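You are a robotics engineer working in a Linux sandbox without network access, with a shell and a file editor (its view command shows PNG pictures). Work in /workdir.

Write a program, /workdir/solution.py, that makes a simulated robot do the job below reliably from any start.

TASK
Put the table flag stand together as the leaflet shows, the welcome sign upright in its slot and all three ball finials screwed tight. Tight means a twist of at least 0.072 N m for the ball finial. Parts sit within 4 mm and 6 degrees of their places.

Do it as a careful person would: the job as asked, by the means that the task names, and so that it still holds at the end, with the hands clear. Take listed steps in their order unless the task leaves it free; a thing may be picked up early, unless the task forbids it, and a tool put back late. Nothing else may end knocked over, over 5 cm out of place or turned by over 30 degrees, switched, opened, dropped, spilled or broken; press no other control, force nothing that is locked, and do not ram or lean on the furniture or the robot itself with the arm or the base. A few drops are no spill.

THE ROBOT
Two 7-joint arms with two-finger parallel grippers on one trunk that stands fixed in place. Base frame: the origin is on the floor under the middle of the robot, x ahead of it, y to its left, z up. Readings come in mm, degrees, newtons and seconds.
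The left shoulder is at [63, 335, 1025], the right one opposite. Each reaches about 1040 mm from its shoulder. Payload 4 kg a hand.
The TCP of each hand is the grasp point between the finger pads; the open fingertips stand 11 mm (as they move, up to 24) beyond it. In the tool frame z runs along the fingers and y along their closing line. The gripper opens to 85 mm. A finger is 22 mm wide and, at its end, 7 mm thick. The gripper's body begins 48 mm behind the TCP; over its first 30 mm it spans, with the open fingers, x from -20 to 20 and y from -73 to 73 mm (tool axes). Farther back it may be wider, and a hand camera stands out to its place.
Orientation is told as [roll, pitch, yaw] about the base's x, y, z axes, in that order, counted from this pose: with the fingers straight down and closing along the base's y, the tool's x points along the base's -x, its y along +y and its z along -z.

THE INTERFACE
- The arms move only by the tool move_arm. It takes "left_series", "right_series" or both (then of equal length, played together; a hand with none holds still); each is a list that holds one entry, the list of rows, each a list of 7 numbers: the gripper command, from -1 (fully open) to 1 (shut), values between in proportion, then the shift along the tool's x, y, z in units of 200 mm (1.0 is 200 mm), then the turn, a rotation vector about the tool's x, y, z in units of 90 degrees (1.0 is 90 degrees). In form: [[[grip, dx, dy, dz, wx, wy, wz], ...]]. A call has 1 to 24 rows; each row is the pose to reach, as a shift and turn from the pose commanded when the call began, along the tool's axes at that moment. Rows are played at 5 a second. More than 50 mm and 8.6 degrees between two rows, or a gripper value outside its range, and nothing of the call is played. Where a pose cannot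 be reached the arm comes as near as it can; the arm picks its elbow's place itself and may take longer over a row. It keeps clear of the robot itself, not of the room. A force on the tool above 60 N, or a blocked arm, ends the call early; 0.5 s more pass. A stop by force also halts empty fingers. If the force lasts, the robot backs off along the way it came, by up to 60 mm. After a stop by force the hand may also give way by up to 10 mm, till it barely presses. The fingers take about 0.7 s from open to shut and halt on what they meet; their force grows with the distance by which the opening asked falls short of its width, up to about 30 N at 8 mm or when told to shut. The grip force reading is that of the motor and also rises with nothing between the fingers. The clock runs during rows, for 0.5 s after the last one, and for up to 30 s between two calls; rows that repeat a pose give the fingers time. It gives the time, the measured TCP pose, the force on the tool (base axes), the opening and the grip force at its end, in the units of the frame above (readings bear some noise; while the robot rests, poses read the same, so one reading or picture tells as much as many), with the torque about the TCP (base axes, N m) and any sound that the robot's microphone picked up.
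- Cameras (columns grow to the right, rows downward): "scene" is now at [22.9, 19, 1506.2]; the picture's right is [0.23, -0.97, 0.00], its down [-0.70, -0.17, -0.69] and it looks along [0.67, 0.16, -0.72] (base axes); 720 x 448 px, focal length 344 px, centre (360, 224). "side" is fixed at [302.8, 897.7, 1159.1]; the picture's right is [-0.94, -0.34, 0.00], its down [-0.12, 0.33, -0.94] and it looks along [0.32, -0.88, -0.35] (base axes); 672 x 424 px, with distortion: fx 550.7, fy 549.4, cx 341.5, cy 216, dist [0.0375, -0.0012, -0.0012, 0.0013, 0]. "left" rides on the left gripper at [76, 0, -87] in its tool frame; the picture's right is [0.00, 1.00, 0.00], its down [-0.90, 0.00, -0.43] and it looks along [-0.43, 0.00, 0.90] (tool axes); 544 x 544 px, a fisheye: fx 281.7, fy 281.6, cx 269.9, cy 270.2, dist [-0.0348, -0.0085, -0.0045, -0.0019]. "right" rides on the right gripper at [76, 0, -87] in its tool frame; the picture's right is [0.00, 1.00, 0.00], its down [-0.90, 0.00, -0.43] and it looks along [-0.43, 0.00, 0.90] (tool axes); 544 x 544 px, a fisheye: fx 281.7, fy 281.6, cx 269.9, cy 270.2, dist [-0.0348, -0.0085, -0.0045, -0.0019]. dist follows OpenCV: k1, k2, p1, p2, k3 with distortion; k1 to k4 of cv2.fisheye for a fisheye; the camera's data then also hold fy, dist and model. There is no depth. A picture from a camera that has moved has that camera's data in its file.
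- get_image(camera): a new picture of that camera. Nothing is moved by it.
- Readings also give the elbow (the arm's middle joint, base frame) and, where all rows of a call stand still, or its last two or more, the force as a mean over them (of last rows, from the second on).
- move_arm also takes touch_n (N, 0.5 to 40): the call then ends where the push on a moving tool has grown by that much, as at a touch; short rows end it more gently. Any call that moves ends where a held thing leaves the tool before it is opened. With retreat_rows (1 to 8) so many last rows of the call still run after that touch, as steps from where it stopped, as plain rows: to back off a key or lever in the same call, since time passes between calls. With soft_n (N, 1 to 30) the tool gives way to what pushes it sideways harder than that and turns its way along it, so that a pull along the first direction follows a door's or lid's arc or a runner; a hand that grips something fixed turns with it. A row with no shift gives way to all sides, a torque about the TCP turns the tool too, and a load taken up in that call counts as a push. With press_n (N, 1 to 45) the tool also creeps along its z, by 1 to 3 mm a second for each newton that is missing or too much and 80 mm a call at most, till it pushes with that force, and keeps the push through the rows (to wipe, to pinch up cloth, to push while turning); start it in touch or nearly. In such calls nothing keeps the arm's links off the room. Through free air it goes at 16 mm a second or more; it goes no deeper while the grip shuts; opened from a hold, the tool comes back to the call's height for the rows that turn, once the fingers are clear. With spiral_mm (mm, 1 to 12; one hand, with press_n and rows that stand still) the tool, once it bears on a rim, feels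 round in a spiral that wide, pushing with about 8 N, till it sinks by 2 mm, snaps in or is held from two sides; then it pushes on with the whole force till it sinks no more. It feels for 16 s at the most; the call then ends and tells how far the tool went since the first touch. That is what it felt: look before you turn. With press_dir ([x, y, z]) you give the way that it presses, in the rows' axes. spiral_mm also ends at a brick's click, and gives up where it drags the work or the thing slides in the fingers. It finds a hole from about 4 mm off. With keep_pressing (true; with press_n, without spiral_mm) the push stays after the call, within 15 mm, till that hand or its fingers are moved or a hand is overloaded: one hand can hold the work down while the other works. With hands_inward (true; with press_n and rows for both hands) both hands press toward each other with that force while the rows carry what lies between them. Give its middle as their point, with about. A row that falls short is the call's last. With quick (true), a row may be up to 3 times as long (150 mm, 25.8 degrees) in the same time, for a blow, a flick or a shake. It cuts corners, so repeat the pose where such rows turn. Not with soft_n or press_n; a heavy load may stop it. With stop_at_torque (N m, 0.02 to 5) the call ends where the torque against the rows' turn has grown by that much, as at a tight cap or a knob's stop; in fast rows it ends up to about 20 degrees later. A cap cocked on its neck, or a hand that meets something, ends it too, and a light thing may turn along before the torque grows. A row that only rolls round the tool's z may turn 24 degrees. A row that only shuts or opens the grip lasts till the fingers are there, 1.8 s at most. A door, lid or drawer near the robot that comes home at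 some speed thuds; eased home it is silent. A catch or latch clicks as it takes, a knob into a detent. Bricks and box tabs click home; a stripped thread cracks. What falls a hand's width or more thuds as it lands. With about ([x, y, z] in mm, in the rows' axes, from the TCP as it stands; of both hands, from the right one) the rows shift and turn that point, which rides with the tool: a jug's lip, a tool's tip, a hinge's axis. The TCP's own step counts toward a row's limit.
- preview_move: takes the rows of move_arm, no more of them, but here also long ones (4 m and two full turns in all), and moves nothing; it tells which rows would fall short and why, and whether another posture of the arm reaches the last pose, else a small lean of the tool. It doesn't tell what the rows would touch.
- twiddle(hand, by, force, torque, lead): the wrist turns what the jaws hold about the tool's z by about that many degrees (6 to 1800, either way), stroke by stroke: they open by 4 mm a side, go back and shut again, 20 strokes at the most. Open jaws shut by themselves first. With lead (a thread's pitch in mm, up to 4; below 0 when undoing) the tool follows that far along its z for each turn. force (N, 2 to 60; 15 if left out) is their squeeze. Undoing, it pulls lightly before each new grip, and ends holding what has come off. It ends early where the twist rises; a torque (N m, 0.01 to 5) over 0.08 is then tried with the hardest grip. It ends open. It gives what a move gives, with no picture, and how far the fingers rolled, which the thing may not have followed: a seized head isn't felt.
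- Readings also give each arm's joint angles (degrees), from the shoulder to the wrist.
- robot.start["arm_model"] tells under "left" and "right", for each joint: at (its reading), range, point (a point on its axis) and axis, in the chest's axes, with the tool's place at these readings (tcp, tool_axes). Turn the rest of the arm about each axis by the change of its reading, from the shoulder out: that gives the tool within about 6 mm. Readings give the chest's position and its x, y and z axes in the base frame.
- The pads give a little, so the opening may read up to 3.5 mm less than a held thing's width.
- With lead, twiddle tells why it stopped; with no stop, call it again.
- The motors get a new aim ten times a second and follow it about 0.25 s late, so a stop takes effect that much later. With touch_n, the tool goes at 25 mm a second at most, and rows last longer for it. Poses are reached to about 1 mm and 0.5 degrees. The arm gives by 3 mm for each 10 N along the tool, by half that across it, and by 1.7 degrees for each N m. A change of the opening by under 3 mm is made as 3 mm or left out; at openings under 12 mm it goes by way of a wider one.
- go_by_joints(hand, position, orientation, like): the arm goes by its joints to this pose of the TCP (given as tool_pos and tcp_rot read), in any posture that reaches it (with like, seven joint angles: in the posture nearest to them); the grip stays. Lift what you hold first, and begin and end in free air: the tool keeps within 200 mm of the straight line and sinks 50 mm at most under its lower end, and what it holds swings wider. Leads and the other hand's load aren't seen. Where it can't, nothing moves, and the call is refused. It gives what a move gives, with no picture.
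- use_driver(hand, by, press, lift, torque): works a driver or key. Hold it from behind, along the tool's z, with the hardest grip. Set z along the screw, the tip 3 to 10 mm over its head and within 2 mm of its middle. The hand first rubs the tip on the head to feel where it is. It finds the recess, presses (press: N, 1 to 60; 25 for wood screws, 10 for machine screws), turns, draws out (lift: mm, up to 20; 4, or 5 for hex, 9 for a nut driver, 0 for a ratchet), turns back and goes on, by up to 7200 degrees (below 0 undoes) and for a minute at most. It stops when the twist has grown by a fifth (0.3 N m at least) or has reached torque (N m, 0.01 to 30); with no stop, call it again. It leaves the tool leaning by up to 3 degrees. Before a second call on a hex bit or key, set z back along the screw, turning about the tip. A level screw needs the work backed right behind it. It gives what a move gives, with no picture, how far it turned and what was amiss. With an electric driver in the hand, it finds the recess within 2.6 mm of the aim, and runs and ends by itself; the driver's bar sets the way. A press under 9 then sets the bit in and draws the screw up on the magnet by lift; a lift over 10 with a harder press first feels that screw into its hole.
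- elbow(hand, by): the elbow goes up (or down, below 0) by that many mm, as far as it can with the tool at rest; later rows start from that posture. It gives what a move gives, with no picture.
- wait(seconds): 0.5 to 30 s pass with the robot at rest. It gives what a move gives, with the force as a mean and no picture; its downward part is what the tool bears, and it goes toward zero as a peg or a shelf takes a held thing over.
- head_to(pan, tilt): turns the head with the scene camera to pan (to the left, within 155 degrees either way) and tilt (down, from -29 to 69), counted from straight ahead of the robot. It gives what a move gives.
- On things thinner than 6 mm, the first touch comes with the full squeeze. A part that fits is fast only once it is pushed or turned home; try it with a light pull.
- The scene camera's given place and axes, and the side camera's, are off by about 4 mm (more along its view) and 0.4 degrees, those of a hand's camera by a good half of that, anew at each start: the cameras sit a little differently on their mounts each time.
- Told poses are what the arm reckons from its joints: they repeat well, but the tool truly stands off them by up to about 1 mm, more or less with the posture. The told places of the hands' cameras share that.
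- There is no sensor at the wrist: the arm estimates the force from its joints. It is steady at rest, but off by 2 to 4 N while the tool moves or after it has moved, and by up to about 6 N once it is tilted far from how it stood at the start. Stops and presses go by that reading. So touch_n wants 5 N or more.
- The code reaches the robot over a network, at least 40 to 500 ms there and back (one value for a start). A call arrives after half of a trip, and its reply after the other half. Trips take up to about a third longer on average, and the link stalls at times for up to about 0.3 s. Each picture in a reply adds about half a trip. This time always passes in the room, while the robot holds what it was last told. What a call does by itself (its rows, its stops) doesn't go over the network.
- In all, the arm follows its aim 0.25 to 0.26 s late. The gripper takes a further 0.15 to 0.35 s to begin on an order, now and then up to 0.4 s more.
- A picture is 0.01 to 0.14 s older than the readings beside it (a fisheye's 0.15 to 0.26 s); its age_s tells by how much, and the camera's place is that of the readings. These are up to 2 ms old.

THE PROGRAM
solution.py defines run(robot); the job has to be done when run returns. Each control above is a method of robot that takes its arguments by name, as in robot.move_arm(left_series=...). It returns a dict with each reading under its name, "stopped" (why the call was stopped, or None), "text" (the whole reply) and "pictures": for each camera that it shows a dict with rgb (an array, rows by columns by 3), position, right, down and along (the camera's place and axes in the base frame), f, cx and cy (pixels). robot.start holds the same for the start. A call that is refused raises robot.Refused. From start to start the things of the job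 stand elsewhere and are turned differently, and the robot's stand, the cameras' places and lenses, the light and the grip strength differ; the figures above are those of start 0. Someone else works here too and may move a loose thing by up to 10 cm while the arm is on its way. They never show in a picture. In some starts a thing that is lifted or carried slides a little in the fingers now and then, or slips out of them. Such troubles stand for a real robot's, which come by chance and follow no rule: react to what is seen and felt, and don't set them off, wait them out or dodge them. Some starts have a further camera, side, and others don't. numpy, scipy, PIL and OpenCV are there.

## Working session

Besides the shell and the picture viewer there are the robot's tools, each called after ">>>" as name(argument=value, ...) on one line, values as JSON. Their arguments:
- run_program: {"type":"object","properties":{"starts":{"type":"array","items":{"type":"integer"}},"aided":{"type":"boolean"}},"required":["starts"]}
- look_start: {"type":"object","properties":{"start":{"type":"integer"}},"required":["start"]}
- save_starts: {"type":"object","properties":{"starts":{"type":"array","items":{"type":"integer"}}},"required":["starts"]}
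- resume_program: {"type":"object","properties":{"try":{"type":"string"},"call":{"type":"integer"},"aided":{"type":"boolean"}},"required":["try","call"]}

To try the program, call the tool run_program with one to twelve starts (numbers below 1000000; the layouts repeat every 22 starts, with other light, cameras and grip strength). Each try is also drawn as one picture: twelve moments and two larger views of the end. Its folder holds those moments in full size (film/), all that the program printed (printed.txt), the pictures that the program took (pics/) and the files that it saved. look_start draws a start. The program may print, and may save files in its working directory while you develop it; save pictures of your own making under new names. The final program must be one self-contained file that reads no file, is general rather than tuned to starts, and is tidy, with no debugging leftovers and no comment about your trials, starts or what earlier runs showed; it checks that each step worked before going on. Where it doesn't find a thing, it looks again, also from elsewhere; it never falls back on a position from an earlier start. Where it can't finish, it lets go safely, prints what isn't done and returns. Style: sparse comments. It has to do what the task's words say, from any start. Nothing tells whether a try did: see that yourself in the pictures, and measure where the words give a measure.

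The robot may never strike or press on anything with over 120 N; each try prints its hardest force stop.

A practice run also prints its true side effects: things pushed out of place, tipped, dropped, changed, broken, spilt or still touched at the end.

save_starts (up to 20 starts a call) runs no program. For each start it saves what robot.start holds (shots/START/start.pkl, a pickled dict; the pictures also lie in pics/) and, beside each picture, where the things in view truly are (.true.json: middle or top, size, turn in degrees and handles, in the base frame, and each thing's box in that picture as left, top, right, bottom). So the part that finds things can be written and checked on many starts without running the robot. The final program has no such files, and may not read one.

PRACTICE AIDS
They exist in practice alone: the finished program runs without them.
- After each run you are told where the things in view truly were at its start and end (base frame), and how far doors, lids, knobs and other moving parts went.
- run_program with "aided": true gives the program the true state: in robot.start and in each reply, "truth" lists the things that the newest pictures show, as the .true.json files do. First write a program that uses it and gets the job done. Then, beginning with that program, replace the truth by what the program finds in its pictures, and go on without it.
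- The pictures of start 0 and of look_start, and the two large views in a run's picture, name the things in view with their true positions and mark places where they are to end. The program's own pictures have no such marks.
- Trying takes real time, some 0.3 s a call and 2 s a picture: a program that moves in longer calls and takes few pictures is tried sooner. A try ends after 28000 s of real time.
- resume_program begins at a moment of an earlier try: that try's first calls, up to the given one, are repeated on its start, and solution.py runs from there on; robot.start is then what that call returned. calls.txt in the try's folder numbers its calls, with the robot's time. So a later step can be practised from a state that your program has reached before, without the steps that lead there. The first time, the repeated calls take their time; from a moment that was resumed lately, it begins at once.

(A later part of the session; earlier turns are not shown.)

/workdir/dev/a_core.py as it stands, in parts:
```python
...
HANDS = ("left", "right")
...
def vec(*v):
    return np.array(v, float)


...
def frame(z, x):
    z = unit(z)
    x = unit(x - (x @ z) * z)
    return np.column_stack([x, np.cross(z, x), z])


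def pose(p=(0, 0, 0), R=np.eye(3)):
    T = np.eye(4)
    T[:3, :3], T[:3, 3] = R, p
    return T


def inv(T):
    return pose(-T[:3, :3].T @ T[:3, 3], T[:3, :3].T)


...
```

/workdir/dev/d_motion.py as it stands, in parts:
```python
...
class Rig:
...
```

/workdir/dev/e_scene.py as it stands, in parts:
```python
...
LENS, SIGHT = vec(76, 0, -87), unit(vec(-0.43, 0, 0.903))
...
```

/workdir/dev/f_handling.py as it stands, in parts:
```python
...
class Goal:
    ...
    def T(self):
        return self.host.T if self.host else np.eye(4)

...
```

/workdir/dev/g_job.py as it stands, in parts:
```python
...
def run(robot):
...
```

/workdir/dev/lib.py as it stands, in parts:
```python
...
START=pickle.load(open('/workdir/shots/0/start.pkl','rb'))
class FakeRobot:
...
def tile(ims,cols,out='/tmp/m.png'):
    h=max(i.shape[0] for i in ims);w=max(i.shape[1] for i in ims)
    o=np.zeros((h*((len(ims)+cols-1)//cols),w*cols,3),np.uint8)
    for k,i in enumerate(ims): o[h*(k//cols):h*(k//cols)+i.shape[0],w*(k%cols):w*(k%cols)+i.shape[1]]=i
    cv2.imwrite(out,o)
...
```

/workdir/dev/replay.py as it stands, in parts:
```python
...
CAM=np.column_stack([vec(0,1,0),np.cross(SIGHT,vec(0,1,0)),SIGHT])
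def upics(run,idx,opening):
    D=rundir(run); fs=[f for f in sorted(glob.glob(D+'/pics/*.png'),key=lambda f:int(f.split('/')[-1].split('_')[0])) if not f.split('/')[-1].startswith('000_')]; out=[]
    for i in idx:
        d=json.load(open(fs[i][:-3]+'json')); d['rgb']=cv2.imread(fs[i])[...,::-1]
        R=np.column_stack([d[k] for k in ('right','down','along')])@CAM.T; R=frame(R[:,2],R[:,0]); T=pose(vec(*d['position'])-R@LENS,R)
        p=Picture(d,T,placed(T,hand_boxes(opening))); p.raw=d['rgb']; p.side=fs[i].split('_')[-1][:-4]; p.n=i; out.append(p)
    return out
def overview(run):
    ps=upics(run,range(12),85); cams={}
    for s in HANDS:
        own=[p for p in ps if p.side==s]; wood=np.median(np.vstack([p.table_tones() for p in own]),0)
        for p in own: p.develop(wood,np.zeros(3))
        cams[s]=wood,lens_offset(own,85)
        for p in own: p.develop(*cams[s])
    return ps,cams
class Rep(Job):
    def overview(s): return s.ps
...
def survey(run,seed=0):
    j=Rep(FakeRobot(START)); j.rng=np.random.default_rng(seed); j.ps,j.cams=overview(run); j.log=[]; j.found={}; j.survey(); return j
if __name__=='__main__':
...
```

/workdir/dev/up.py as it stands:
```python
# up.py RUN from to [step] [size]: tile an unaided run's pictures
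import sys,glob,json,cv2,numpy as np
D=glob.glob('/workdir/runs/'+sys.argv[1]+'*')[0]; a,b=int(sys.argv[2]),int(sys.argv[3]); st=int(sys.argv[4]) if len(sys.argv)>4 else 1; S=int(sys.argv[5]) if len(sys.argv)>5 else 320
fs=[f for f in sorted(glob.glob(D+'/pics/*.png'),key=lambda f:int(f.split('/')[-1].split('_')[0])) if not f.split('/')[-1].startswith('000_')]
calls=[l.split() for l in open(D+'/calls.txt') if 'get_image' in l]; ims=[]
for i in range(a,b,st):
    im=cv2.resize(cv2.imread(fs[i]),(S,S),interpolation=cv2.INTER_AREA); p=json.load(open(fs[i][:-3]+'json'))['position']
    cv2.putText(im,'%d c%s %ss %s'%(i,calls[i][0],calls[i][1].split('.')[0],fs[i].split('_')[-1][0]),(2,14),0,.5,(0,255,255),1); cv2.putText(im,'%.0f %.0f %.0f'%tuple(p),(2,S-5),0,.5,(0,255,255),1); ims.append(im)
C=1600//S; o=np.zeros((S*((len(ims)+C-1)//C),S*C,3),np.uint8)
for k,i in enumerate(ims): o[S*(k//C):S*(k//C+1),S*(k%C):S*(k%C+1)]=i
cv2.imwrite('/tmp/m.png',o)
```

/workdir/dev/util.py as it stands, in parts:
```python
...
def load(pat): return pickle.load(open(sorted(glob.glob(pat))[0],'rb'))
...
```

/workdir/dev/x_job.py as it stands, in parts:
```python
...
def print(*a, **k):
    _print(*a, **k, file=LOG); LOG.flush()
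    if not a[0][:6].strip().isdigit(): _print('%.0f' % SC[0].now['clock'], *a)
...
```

View /tmp/m.png

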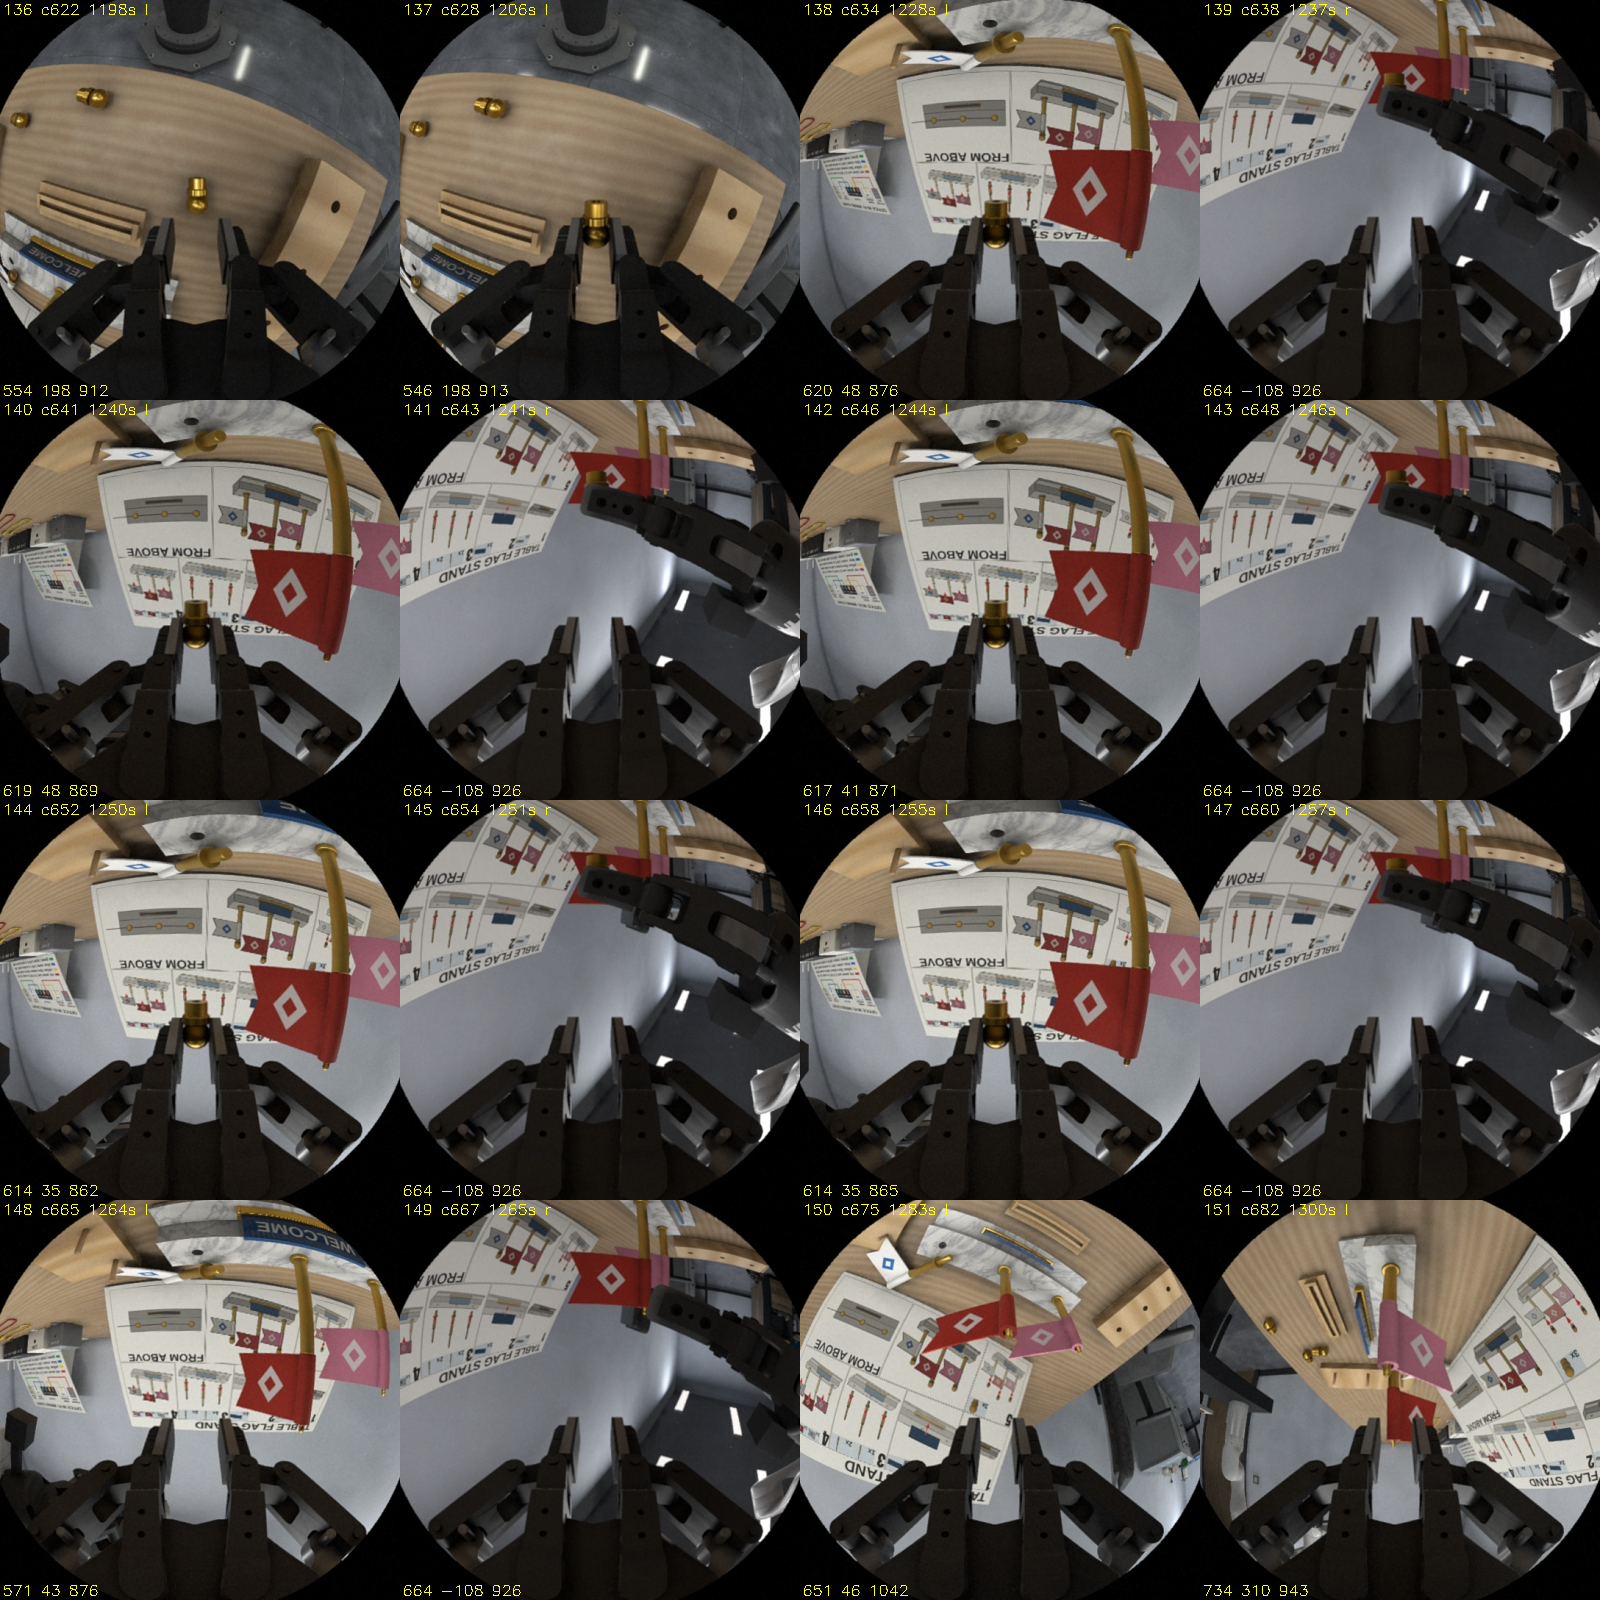

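```bash
cd /workdir/dev; python up.py 045_start203 104 120 1 400
```

```text
(no output)
```

View /tmp/m.png

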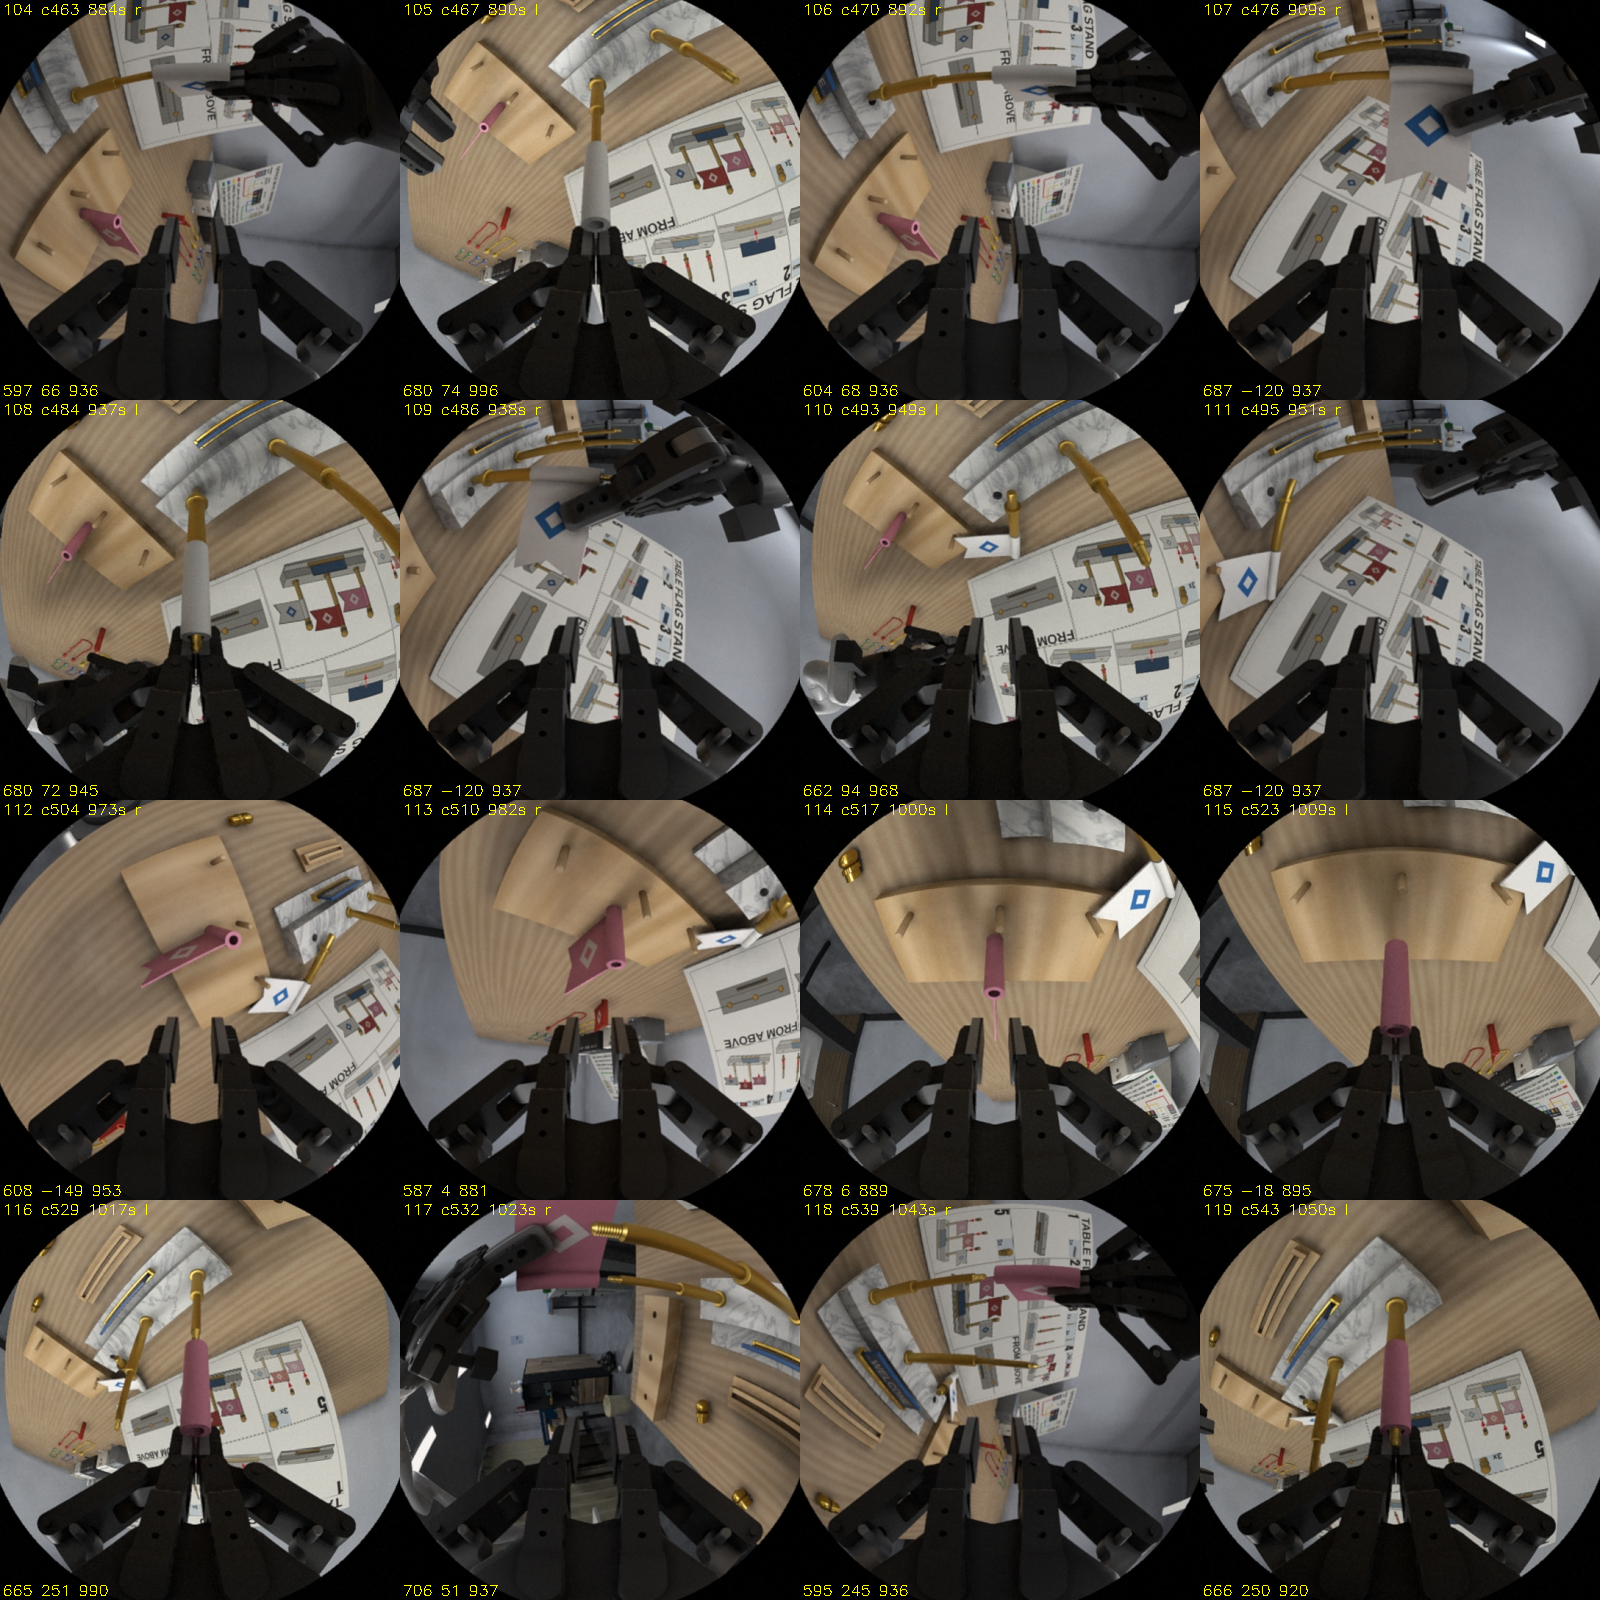

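```bash
cd /workdir/dev; python up.py 045_start203 98 107 1 532; sed -n 438,496p ../runs/045_start203/calls.txt | tr '\n' ';' | cut -c1-2500
```

```text
438 840.2 s go_by_joints;439 843.4 s go_by_joints;440 844.5 s wait;441 844.7 s get_image;442 847.2 s move_arm;443 848.4 s wait;444 848.5 s get_image;445 849.9 s wait;446 850.0 s get_image;447 851.7 s move_arm;448 852.9 s wait;449 853.0 s get_image;450 854.4 s wait;451 854.5 s get_image;452 856.1 s move_arm;453 858.2 s move_arm;454 859.1 s move_arm;455 861.0 s move_arm;456 861.8 s move_arm;457 863.1 s move_arm;458 864.0 s move_arm;459 881.5 s move_arm;460 882.6 s wait;461 882.8 s get_image;462 884.1 s wait;463 884.3 s get_image;464 887.5 s move_arm;465 888.6 s move_arm;466 889.7 s wait;467 890.0 s get_image;468 891.5 s go_by_joints;469 892.6 s wait;470 892.8 s get_image;471 897.9 s go_by_joints;472 900.3 s go_by_joints;473 905.7 s go_by_joints;474 907.9 s go_by_joints;475 909.0 s wait;476 909.2 s get_image;477 911.8 s move_arm;478 915.3 s move_arm;479 916.2 s move_arm;480 917.6 s move_arm;481 918.5 s move_arm;482 936.0 s move_arm;483 937.1 s wait;484 937.4 s get_image;485 938.7 s wait;486 938.9 s get_image;487 940.9 s move_arm;488 941.8 s move_arm;489 943.2 s move_arm;490 944.5 s move_arm;491 948.3 s move_arm;492 949.4 s wait;493 949.7 s get_image;494 951.0 s wait;495 951.2 s get_image;496 954.3 s go_by_joints;
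```

View /tmp/m.png

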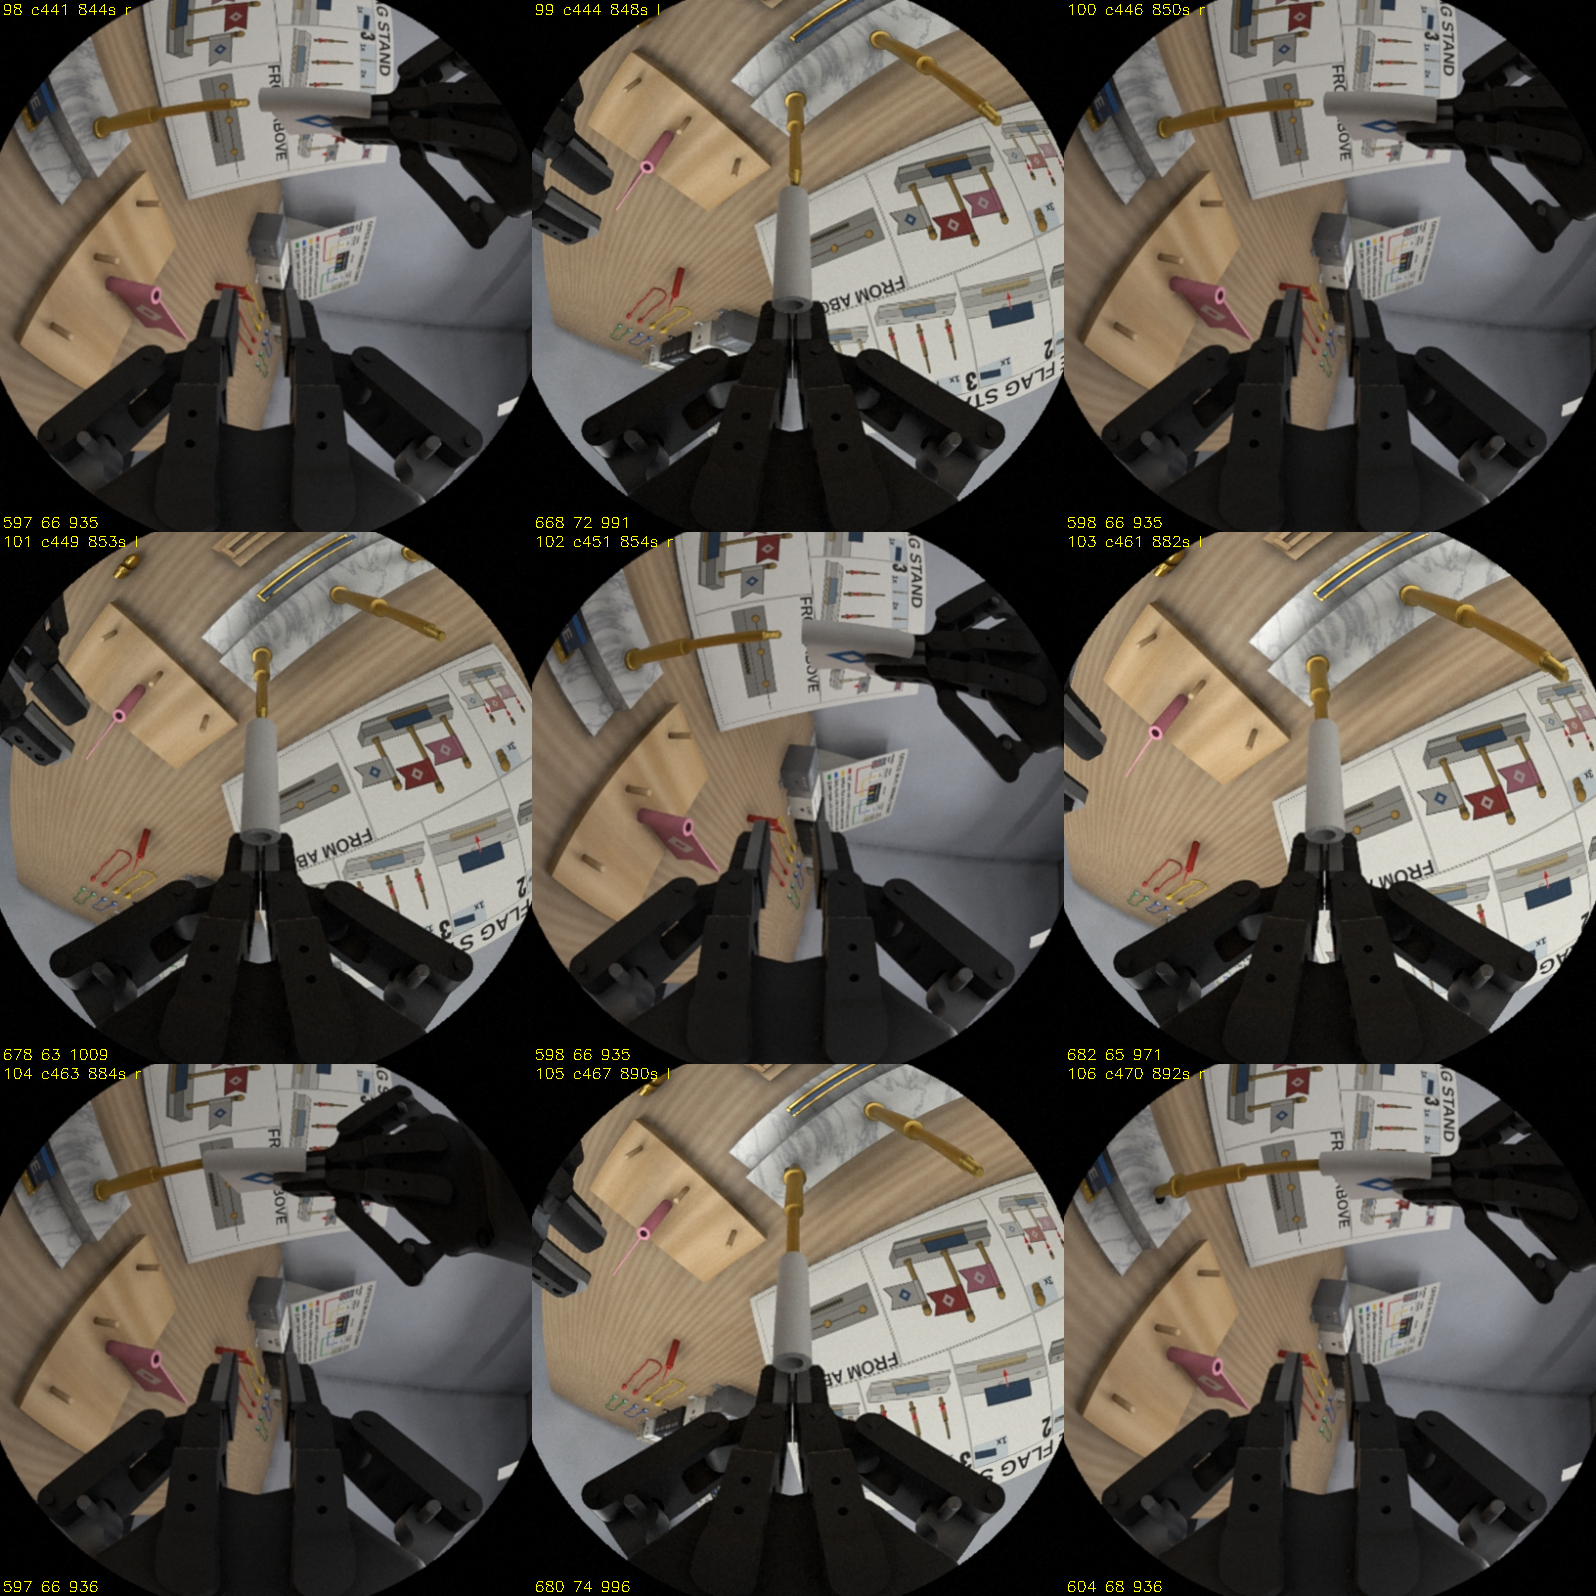

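>>> save_starts(starts=[203,210,211])

```text
shots/203: start.pkl, pics/000_scene.true.json, pics/000_right.true.json, pics/000_left.true.json, pics/000_side.true.json
shots/210: start.pkl, pics/000_scene.true.json, pics/000_right.true.json, pics/000_left.true.json, pics/000_side.true.json
shots/211: start.pkl, pics/000_scene.true.json, pics/000_right.true.json, pics/000_left.true.json, pics/000_side.true.json
```

```bash
cd /workdir/dev; cat lib.py; cat x_hooks.py; cat x_job.py; cat build.sh
```

```text
import sys,glob,pickle,time,os
for f in ('a_core','b_boxes','b_shapes','c_vision','d_motion','e_scene','f_handling','g_job'):
    exec(compile(open(f'/workdir/dev/{f}.py').read(),f'/workdir/dev/{f}.py','exec'))
np.set_printoptions(precision=2,suppress=True,linewidth=170)
START=pickle.load(open('/workdir/shots/0/start.pkl','rb'))
class FakeRobot:
    class Refused(Exception): pass
    def __init__(s,now): s.start=dict(now); s.start.setdefault('arm_model',START['arm_model'])
def load_pic(f):
    d=pickle.load(open(f,'rb')); rig=Rig(FakeRobot(d['now'])); a=rig.arms[d['side']=='right']
    p=Picture(d['pic'],a.T,np.concatenate([a.boxes(),a.other.boxes()])); p.side=d['side']; p.name=f; p.opening=a.opening; p.truth=d['truth']; p.raw=d['pic']['rgb']
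    return p
NOTHING=np.empty((0,4,4))
def load_run(D,pat='survey',offsets=None):
    if offsets is None and os.path.exists(D+'/offs.pkl'): offsets=pickle.load(open(D+'/offs.pkl','rb'))
    ps=[load_pic(f) for f in sorted(glob.glob(D+f'/snap*{pat}*.pkl'))]
    sv=ps if pat=='survey' else [p for p in ps if 'survey' in p.name] or load_run(D)
    for s in HANDS:
        wood=np.median(np.vstack([p.table_tones() for p in sv if p.side==s]),0)
        for p in ps:
            if p.side==s: p.wood=wood; p.develop(wood,np.zeros(3) if offsets is None else offsets[s])
    return ps
RUNS=['/workdir/runs/019_start0']+sorted(glob.glob('/workdir/runs/020_*'))
def draw(p,parts,scale=2,crop=None,scenery=np.empty((0,4,4)),gamma=.8):
    im=cv2.resize(np.uint8(255*(p.raw[...,::-1]/255.)**gamma),None,fx=scale,fy=scale,interpolation=cv2.INTER_CUBIC)
    for part in parts:
        r=edges(p,part,np.concatenate([scenery,p.blockers]+[o.boxes for o in parts if o is not part]),2)
        for uv,s,o in zip(p.project(r[:,:3]),r[:,7],r[:,6]):
            cv2.circle(im,tuple(np.int32(((uv+.5)*scale-.5)*16)),12,(0,255,0) if s>.5 and abs(o)<1 else (255,0,255),-1,cv2.LINE_AA,4)
    if crop:
        c,h=crop; uv=np.int32(np.clip(p.project(c),h,544-h)*scale); h=int(h*scale); im=im[uv[1]-h:uv[1]+h,uv[0]-h:uv[0]+h]
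    return im
def tile(ims,cols,out='/tmp/m.png'):
    h=max(i.shape[0] for i in ims);w=max(i.shape[1] for i in ims)
    o=np.zeros((h*((len(ims)+cols-1)//cols),w*cols,3),np.uint8)
    for k,i in enumerate(ims): o[h*(k//cols):h*(k//cols)+i.shape[0],w*(k%cols):w*(k%cols)+i.shape[1]]=i
    cv2.imwrite(out,o)
SHAPES={'leaflet':LEAFLET,'base':BASE,'welcome sign':SIGN,'tall mast':TALL_MAST,'short mast':SHORT_MAST,'pink flag':PINK_FLAG,'red flag':RED_FLAG,'white flag':WHITE_FLAG,'ball finial':FINIAL,'sign holder':SIGN_HOLDER,'mast holder':MAST_HOLDER,'flag holder':FLAG_HOLDER}
def rundir(r): return r if os.path.isdir(r) else glob.glob('/workdir/runs/'+r+'*')[0]
def cams(D):
    c={}
    for f in sorted(glob.glob(D+'/p0[0-3]*.pkl')):
        d=pickle.load(open(f,'rb'))
        if d['camera'] is not None: c[d['side']]=d['camera']
    return c
def pic(D,n):
    D=rundir(D); d=pickle.load(open(D+'/p%03d.pkl'%n,'rb')); raw=cv2.imread(D+'/p%03d.jpg'%n)[...,::-1]
    p=Picture({**d['pic'],'rgb':raw},d['tool'],d['blockers']); p.raw=raw; p.n=n; p.side=d['side']; p.truth=d['truth']; p.now=d['now']
    p.parts=[Part(a,SHAPES[a],T) for a,T in d['parts']]
    cam=d['camera'] or cams(D).get(d['side'])
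    if cam is None: cam=(np.median(p.table_tones(),0),np.zeros(3))
    p.develop(*cam); return p
def load_fit(D,n):
    D=rundir(D); f=pickle.load(open(D+'/f%03d.pkl'%n,'rb')); f['pictures']=[pic(D,k) for k in f['pics']]
    f['parts']=[Part(a,SHAPES[a],T) for a,T in zip(f['names'],f['after'])]
    for p,h in zip(f['parts'],f.get('hosts',[])):
        if h is not None: p.hand_to(f['parts'][h])
    return f
def settle(parts,ps,scenery):
    src=open('/workdir/dev/c_vision.py').read(); src=src[src.index('def fit('):src.index('def resting')].replace('def fit(','def _f(').replace('        picture.eye = eye\n','        pass\n')
    exec(src,globals()); _f(parts,[(q.T,np.zeros(6)) for q in parts],ps,scenery,(7,5,3,2,2))


import pickle, time, traceback
np.set_printoptions(precision=1, suppress=True, linewidth=170)
TRUTH = {}
T0 = time.process_time()
def log(*a):
    print('%6.0f' % SC[0].now['clock'], *a, flush=True)
SC = []
_init = Scene.__init__
def init(s, robot):
    SC.append(s); s.count = 0; s.note = ''
    get = robot.get_image
    def get_image(**k):
        r = get(**k); s.truth = r.get('truth') or []; s.raw = r['pictures'][k['camera']]; return r
    robot.get_image = get_image
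    _init(s, robot)
Scene.__init__ = init
_snap = Scene.snap
def snap(s, arm):
    p = _snap(s, arm); s.count += 1; p.n = s.count; p.side = arm.side; p.truth = s.truth
    cv2.imwrite('p%03d.jpg' % p.n, s.raw['rgb'][..., ::-1], [cv2.IMWRITE_JPEG_QUALITY, 97, cv2.IMWRITE_JPEG_SAMPLING_FACTOR, cv2.IMWRITE_JPEG_SAMPLING_FACTOR_444])
    pickle.dump(dict(pic={k: v for k, v in s.raw.items() if k != 'rgb'}, side=arm.side, tool=p.tool, blockers=p.blockers, camera=s.cameras.get(arm), truth=s.truth,
                     parts=[(q.name, None if q.local is None else q.T) for q in s.parts], hosts=[s.parts.index(q.host) if q.host in s.parts else q.host and q.host.side for q in s.parts], now={k: v for k, v in s.now.items() if k not in ('pictures', 'text', 'truth', 'arm_model')}), open('p%03d.pkl' % p.n, 'wb'))
    return p
Scene.snap = snap
def versus(part, truth):
    ts = [t for t in truth if t['name'] == part.name.replace('base', 'flag stand base')]
    if part.local is None: return 'NONE'
    if not ts: return ''
    t = min(ts, key=lambda t: norm(part.middle - t['centre']))
    yaw = heading(-part.T[:3, 2] if 'finial' in part.name else part.T[:3, 0])
    if part.name.endswith(('mast', 'finial')) and part.host: return 'err %s tilt %.0f/%s' % (part.middle - t['centre'], angle(part.T[:3, 2], Z), t['tilt'])
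    return 'err %s yaw %.0f/%.0f tilt %.0f/%s' % (part.middle - t['centre'], yaw, t['yaw'], angle(part.T[:3, 2], Z), t['tilt'])
_examine = Scene.examine
def examine(s, part):
    r = _examine(s, part); log('examine', part.name, bool(r), 'p%d' % s.count, part.middle, versus(part, s.truth)); return r
Scene.examine = examine
_play = Arm.play
def play(arm, steps, **o):
    A = arm.T
    try: return _play(arm, steps, **o)
    except Trouble as t:
        if 'short' in str(t): log('SHORT', A[:3, 3], '->', steps[-1][0][:3, 3], 'at', arm.T[:3, 3], np.array(gap(arm.T, steps[-1][0])), arm.q, 'other', arm.other.T[:3, 3], arm.other.q, '\n', arm.rig.now['text'][:900])
        raise
Arm.play = play

FITS = []
def logged(f):
    def g(parts, priors, pictures, scenery, *a, **k):
        before = [p.T for p in parts]; DEPTH.append(1)
        seen, matched = f(parts, priors, pictures, scenery, *a, **k); DEPTH.pop()
        if parts[0].name and not DEPTH:
            FITS.append(dict(clock=SC[0].now['clock'], pics=[p.n for p in pictures], names=[p.name for p in parts], hosts=[parts.index(p.host) if p.host in parts else None for p in parts], before=before, after=[p.T for p in parts], priors=priors, scenery=scenery, seen=seen, matched=matched))
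            pickle.dump(FITS[-1], open('f%03d.pkl' % len(FITS), 'wb'))
            SC[0].note = 'f%d p%s ' % (len(FITS), ','.join(str(p.n) for p in pictures)) + '; '.join('%s %s d%s %s' % (p.name[:6], ' '.join('%d/%d' % (m, s) for m, s in zip(matched[i], seen[i])), p.middle - apply(before[i], p.shape.middle), versus(p, pictures[-1].truth + pictures[0].truth)) for i, p in enumerate(parts))
        return seen, matched
    return g
DEPTH = []
fit, track = logged(fit), logged(track)
def hook(cls, name, before=None, after=None):
    f = getattr(cls, name)
    def g(s, *a, **k):
        if before: log(name, before(s, *a, **k))
        r = f(s, *a, **k)
        if after: log(' ' + name, after(s, r, *a, **k))
        return r
    setattr(cls, name, g)
hook(Scene, 'survey', lambda s: '', lambda s, r: [p.name for p in s.parts if p.local is None])
hook(Handler, 'pick', lambda s, p, n: '%s %s w%.0f slew %.0f lean %.0f %s' % (p.name, n.arm.side, n.grasps.width, n.grasps.slew, angle(n.T[:3, 2], -Z), n.T[:3, 3]))
hook(Handler, 'close_in', None, lambda s, r, a, T, *x: '%s open %.1f off %s F %s | %s' % (a.side, a.opening, a.T[:3, 3] - T[:3, 3], s.now[a.side + '_wrist_force'], s.note))
hook(Handler, 'fit_load', None, lambda s, r, *a: s.note)
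hook(Handler, 'carry', None, lambda s, r, a, *g: '%s lean %.0f' % (r[1], angle(a.T[:3, 2], -Z)))
hook(Handler, 'confirm', None, lambda s, r, *a: s.note)
hook(Handler, 'set_aside', lambda s, p, *a: p.name, lambda s, r, *a: r)
hook(Goal, 'offset', None, lambda s, r, *a: np.array(r))
hook(Scene, 'inspect', None, lambda s, r, *a: s.note)
hook(Scene, 'review', lambda s: '')
hook(Scene, 'lose', lambda s, p: p.name)
hook(Handler, 'shove', lambda s, p, o, *a: '%s %d options' % (p.name, sum(np.isfinite(x[0]) for x in o)), lambda s, r, p, *a: (r, p.middle))
hook(Handler, 'hand_over', lambda s, p, *a: p.name, lambda s, r, *a: r)
hook(Job, 'aim', lambda s, f, *a: '%s %s from %.0f' % (f.name, a, s.aside(f)))
hook(Job, 'draw_base', lambda s: s.base.middle, lambda s, r: s.base.middle)
hook(Job, 'screwing_plan', None, lambda s, r, *a: (r[0].side, np.array(r[1]), r[2][0][:3, 3], 'lean %.0f' % angle(r[2][0][:3, 2], -Z)))
hook(Job, 'twist', None, lambda s, r, a, c, l, b, e: '%.0f open %.1f/%.1f grip %s/%s F %s T %s | F %s T %s' % (e - b, a.opening, a.other.opening, s.now[a.side + '_finger_force'], s.now[a.other.side + '_finger_force'], s.now[a.side + '_wrist_force'], s.now[a.side + '_torque'], s.now[a.other.side + '_wrist_force'], s.now[a.other.side + '_torque']))
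_left = Job.thread_left
def thread_left(f):
    r = _left(f); log('  left %.2f' % r); return r
Job.thread_left = staticmethod(thread_left)
_absent = Scene.absent
def absent(s, part, pictures):
    v = presence(part, pictures, s.scenery(part))
    if v < 0.5: log('presence', part.name, '%.2f' % v, [p.n for p in pictures])
    return _absent(s, part, pictures)
Scene.absent = absent
_call = Rig.call
def call(s, name, **k):
    try: r = _call(s, name, **k)
    except s.robot.Refused as e:
        log('REFUSED', name, e, np.array(k.get('position', 0)), np.array(k.get('like', 0)), 'from', np.array(s.now[k.get('hand', 'left') + '_joint angles'])); raise
    odd = {a: b for a, b in r.items() if a not in ('text', 'pictures', 'truth', 'clock', 'taken') and not a.startswith(('left_', 'right_', 'chest', 'head')) and 'allow a turn' not in a and a != 'stops so far' and b is not None}
    if odd: log('  !', name, str(r.get('stopped') or odd)[:90].replace('the force on the tool changed by as much as was asked','touch').split('; the')[0], [v for a, v in odd.items() if 'went' in a] or '')
    return r
Rig.call = call
_run = run
_print = print
def print(*a, **k):
    _print(*a, **k, file=LOG); LOG.flush()
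    if not a[0][:6].strip().isdigit(): _print('%.0f' % SC[0].now['clock'], *a)
LOG = open('log.txt', 'w')
class Enough(BaseException): pass
LIMIT, TROUBLES = 3600, 6
_steps = Job.steps
def steps(s):
    r = _steps(s); log('STEP', [x[0] for x in r], 'cpu %.0f' % (time.process_time() - T0))
    s.troubles = getattr(s, 'troubles', 0) + (s.daring > 0)
    if r and (s.now['clock'] > LIMIT or s.troubles > TROUBLES): raise Enough
    return r
Job.steps = steps
def run(robot):
    try: _run(robot)
    except Enough: print('stopped early')
    finally:
        s = SC[0]; print('cpu %.0f pictures %d' % (time.process_time() - T0, s.count))
cd /workdir/dev; cat a_core.py b_boxes.py b_shapes.py c_vision.py d_motion.py e_scene.py f_handling.py g_job.py > ../solution.py
if [ "$1" != clean ]; then cat x_hooks.py x_job.py $1 >> ../solution.py; fi
cd /tmp; python -c "exec(open(\"/workdir/solution.py\").read())"
```

```bash
cd /workdir/dev; mkdir -p old45; cp [a-g]_*.py old45/; cat > /tmp/e.py <<'EOF'
s=open('replay.py').read()
s=s.replace("""        R=np.column_stack([d[k] for k in ('right','down','along')])@CAM.T; R=frame(R[:,2],R[:,0]); T=pose(vec(*d['position'])-R@LENS,R)
""","""        T=campose(d)@inv(mount(run,fs[i].split('_')[-1][:-4])); T=pose(T[:3,3],frame(T[:3,2],T[:3,0]))
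""")
s=s.replace("def upics(","""def campose(d): return pose(d['position'],np.column_stack([d[k] for k in ('right','down','along')]))
def start_of(run): return pickle.load(open('/workdir/shots/%s/start.pkl'%run.split('start')[1],'rb'))
def mount(run,side):
    S=start_of(run); return inv(Rig(FakeRobot(S)).arms[side=='right'].T)@campose(S['pictures'][side])
def upics(""")
s=s.replace("j=Rep(FakeRobot(START))","j=Rep(FakeRobot(start_of(run)))")
open('replay.py','w').write(s)
EOF
python /tmp/e.py; export OMP_NUM_THREADS=1; python -c "
from replay import *
for r in ('045_start211','045_start203'):
  for s in HANDS: print(mount(r,s))
"; time python replay.py 045_start211
```

```text
[[ -0.    -0.9   -0.43  75.4 ]
 [  1.    -0.    -0.     0.3 ]
 [  0.    -0.43   0.9  -87.6 ]
 [  0.     0.     0.     1.  ]]
[[ -0.    -0.9   -0.43  75.8 ]
 [  1.    -0.    -0.     0.6 ]
 [  0.    -0.43   0.9  -87.1 ]
 [  0.     0.     0.     1.  ]]
[[  0.    -0.9   -0.43  75.3 ]
 [  1.     0.     0.    -0.2 ]
 [ -0.    -0.43   0.9  -87.6 ]
 [  0.     0.     0.     1.  ]]
[[  0.    -0.9   -0.43  75.8 ]
 [  1.     0.     0.     0.57]
 [  0.    -0.43   0.9  -87.07]
 [  0.     0.     0.     1.  ]]
{'left': (array([0.11, 0.15, 4.66], dtype=float32), array([1.37, 2.44, 1.98])), 'right': (array([0.16, 0.19, 4.96], dtype=float32), array([-1.25,  0.9 , -4.19]))}
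leaflet 0.74 [906. -32. 873.] | 0.52 [910. -69. 871.]
base 0.40 [738.  32. 755.] | 0.25 [749.  -1. 755.]
welcome sign 0.38 [602.  35. 764.] | 0.27 [598.  15. 763.]
tall mast 0.68 [748. 225. 833.] | 0.47 [678. 225. 832.] | 0.45 [608. 221. 834.]
short mast 0.67 [678. 225. 815.] | 0.61 [607. 223. 815.] | 0.23 [566. 203. 747.] | 0.20 [499. 152. 747.]
pink flag 0.40 [ 777. -247.  765.]
red flag 0.19 [ 504. -253.  775.] | 0.19 [ 503. -225.  771.]
white flag 0.28 [602.  17. 769.] | 0.27 [ 530. -101.  765.] | 0.25 [594.  44. 769.]
ball finial 0.61 [526. 171. 748.] | 0.57 [ 672. -130.  748.] | 0.55 [530. -23. 749.]
flag holder 0.36 [ 651. -240.  761.] | 0.27 [ 597. -243.  760.]
DOUBT welcome sign [601.58  34.88 763.97]
DOUBT welcome sign [597.89  15.41 763.17]
DOUBT red flag [ 504.44 -252.94  775.01]
DOUBT red flag [ 503.08 -224.61  771.19]
DOUBT white flag [602.3   16.84 769.35]
DOUBT white flag [ 530.24 -100.72  764.78]
DOUBT white flag [594.1   43.98 769.27]
real	0m8.609s
user	0m8.411s
sys	0m0.196s
```

```bash
cd /workdir/dev; export OMP_NUM_THREADS=1; cat > /tmp/v.py <<'EOF'
from replay import *
run=sys.argv[1]; idx=eval(sys.argv[2])
ps,cams=overview(run)
ims=[]
for p in [ps[i] for i in idx]:
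    ims.append(cv2.resize(p.raw[...,::-1],(400,400)))
    m=p.maps
    col={'wood':(60,110,160),'white':(255,255,255),'brass':(0,220,220),'red':(0,0,255),'pink':(200,120,255),'blue':(255,60,0)}
    o=sum(m[k][...,None]*np.array(c) for k,c in col.items())
    ims.append(cv2.resize(np.uint8(o),(400,400)))
tile(ims,4)
EOF
PYTHONPATH=. python /tmp/v.py 045_start211 '[1,2,5,6,7,8,9,11]'; python - <<'EOF'
import json
for t in json.load(open('/workdir/shots/211/pics/000_scene.true.json')): print(t if not isinstance(t,dict) else {k:t[k] for k in t if k in('name','centre','yaw','tilt')})
EOF
```

```text
time_s
thingsTraceback (most recent call last):
  File "/tmp/v.py", line 1, in <module>
    from replay import *
  File "/workdir/dev/replay.py", line 1, in <module>
    from lib import *
  File "/workdir/dev/lib.py", line 3, in <module>
    exec(compile(open(f'/workdir/dev/{f}.py').read(),f'/workdir/dev/{f}.py','exec'))
    ~~~~^^^^^^^^^^^^^^^^^^^^^^^^^^^^^^^^^^^^^^^^^^^^^^^^^^^^^^^^^^^^^^^^^^^^^^^^^^^^
  File "/workdir/dev/a_core.py", line 9, in <module>
    import cv2
ModuleNotFoundError: No module named 'cv2'
```

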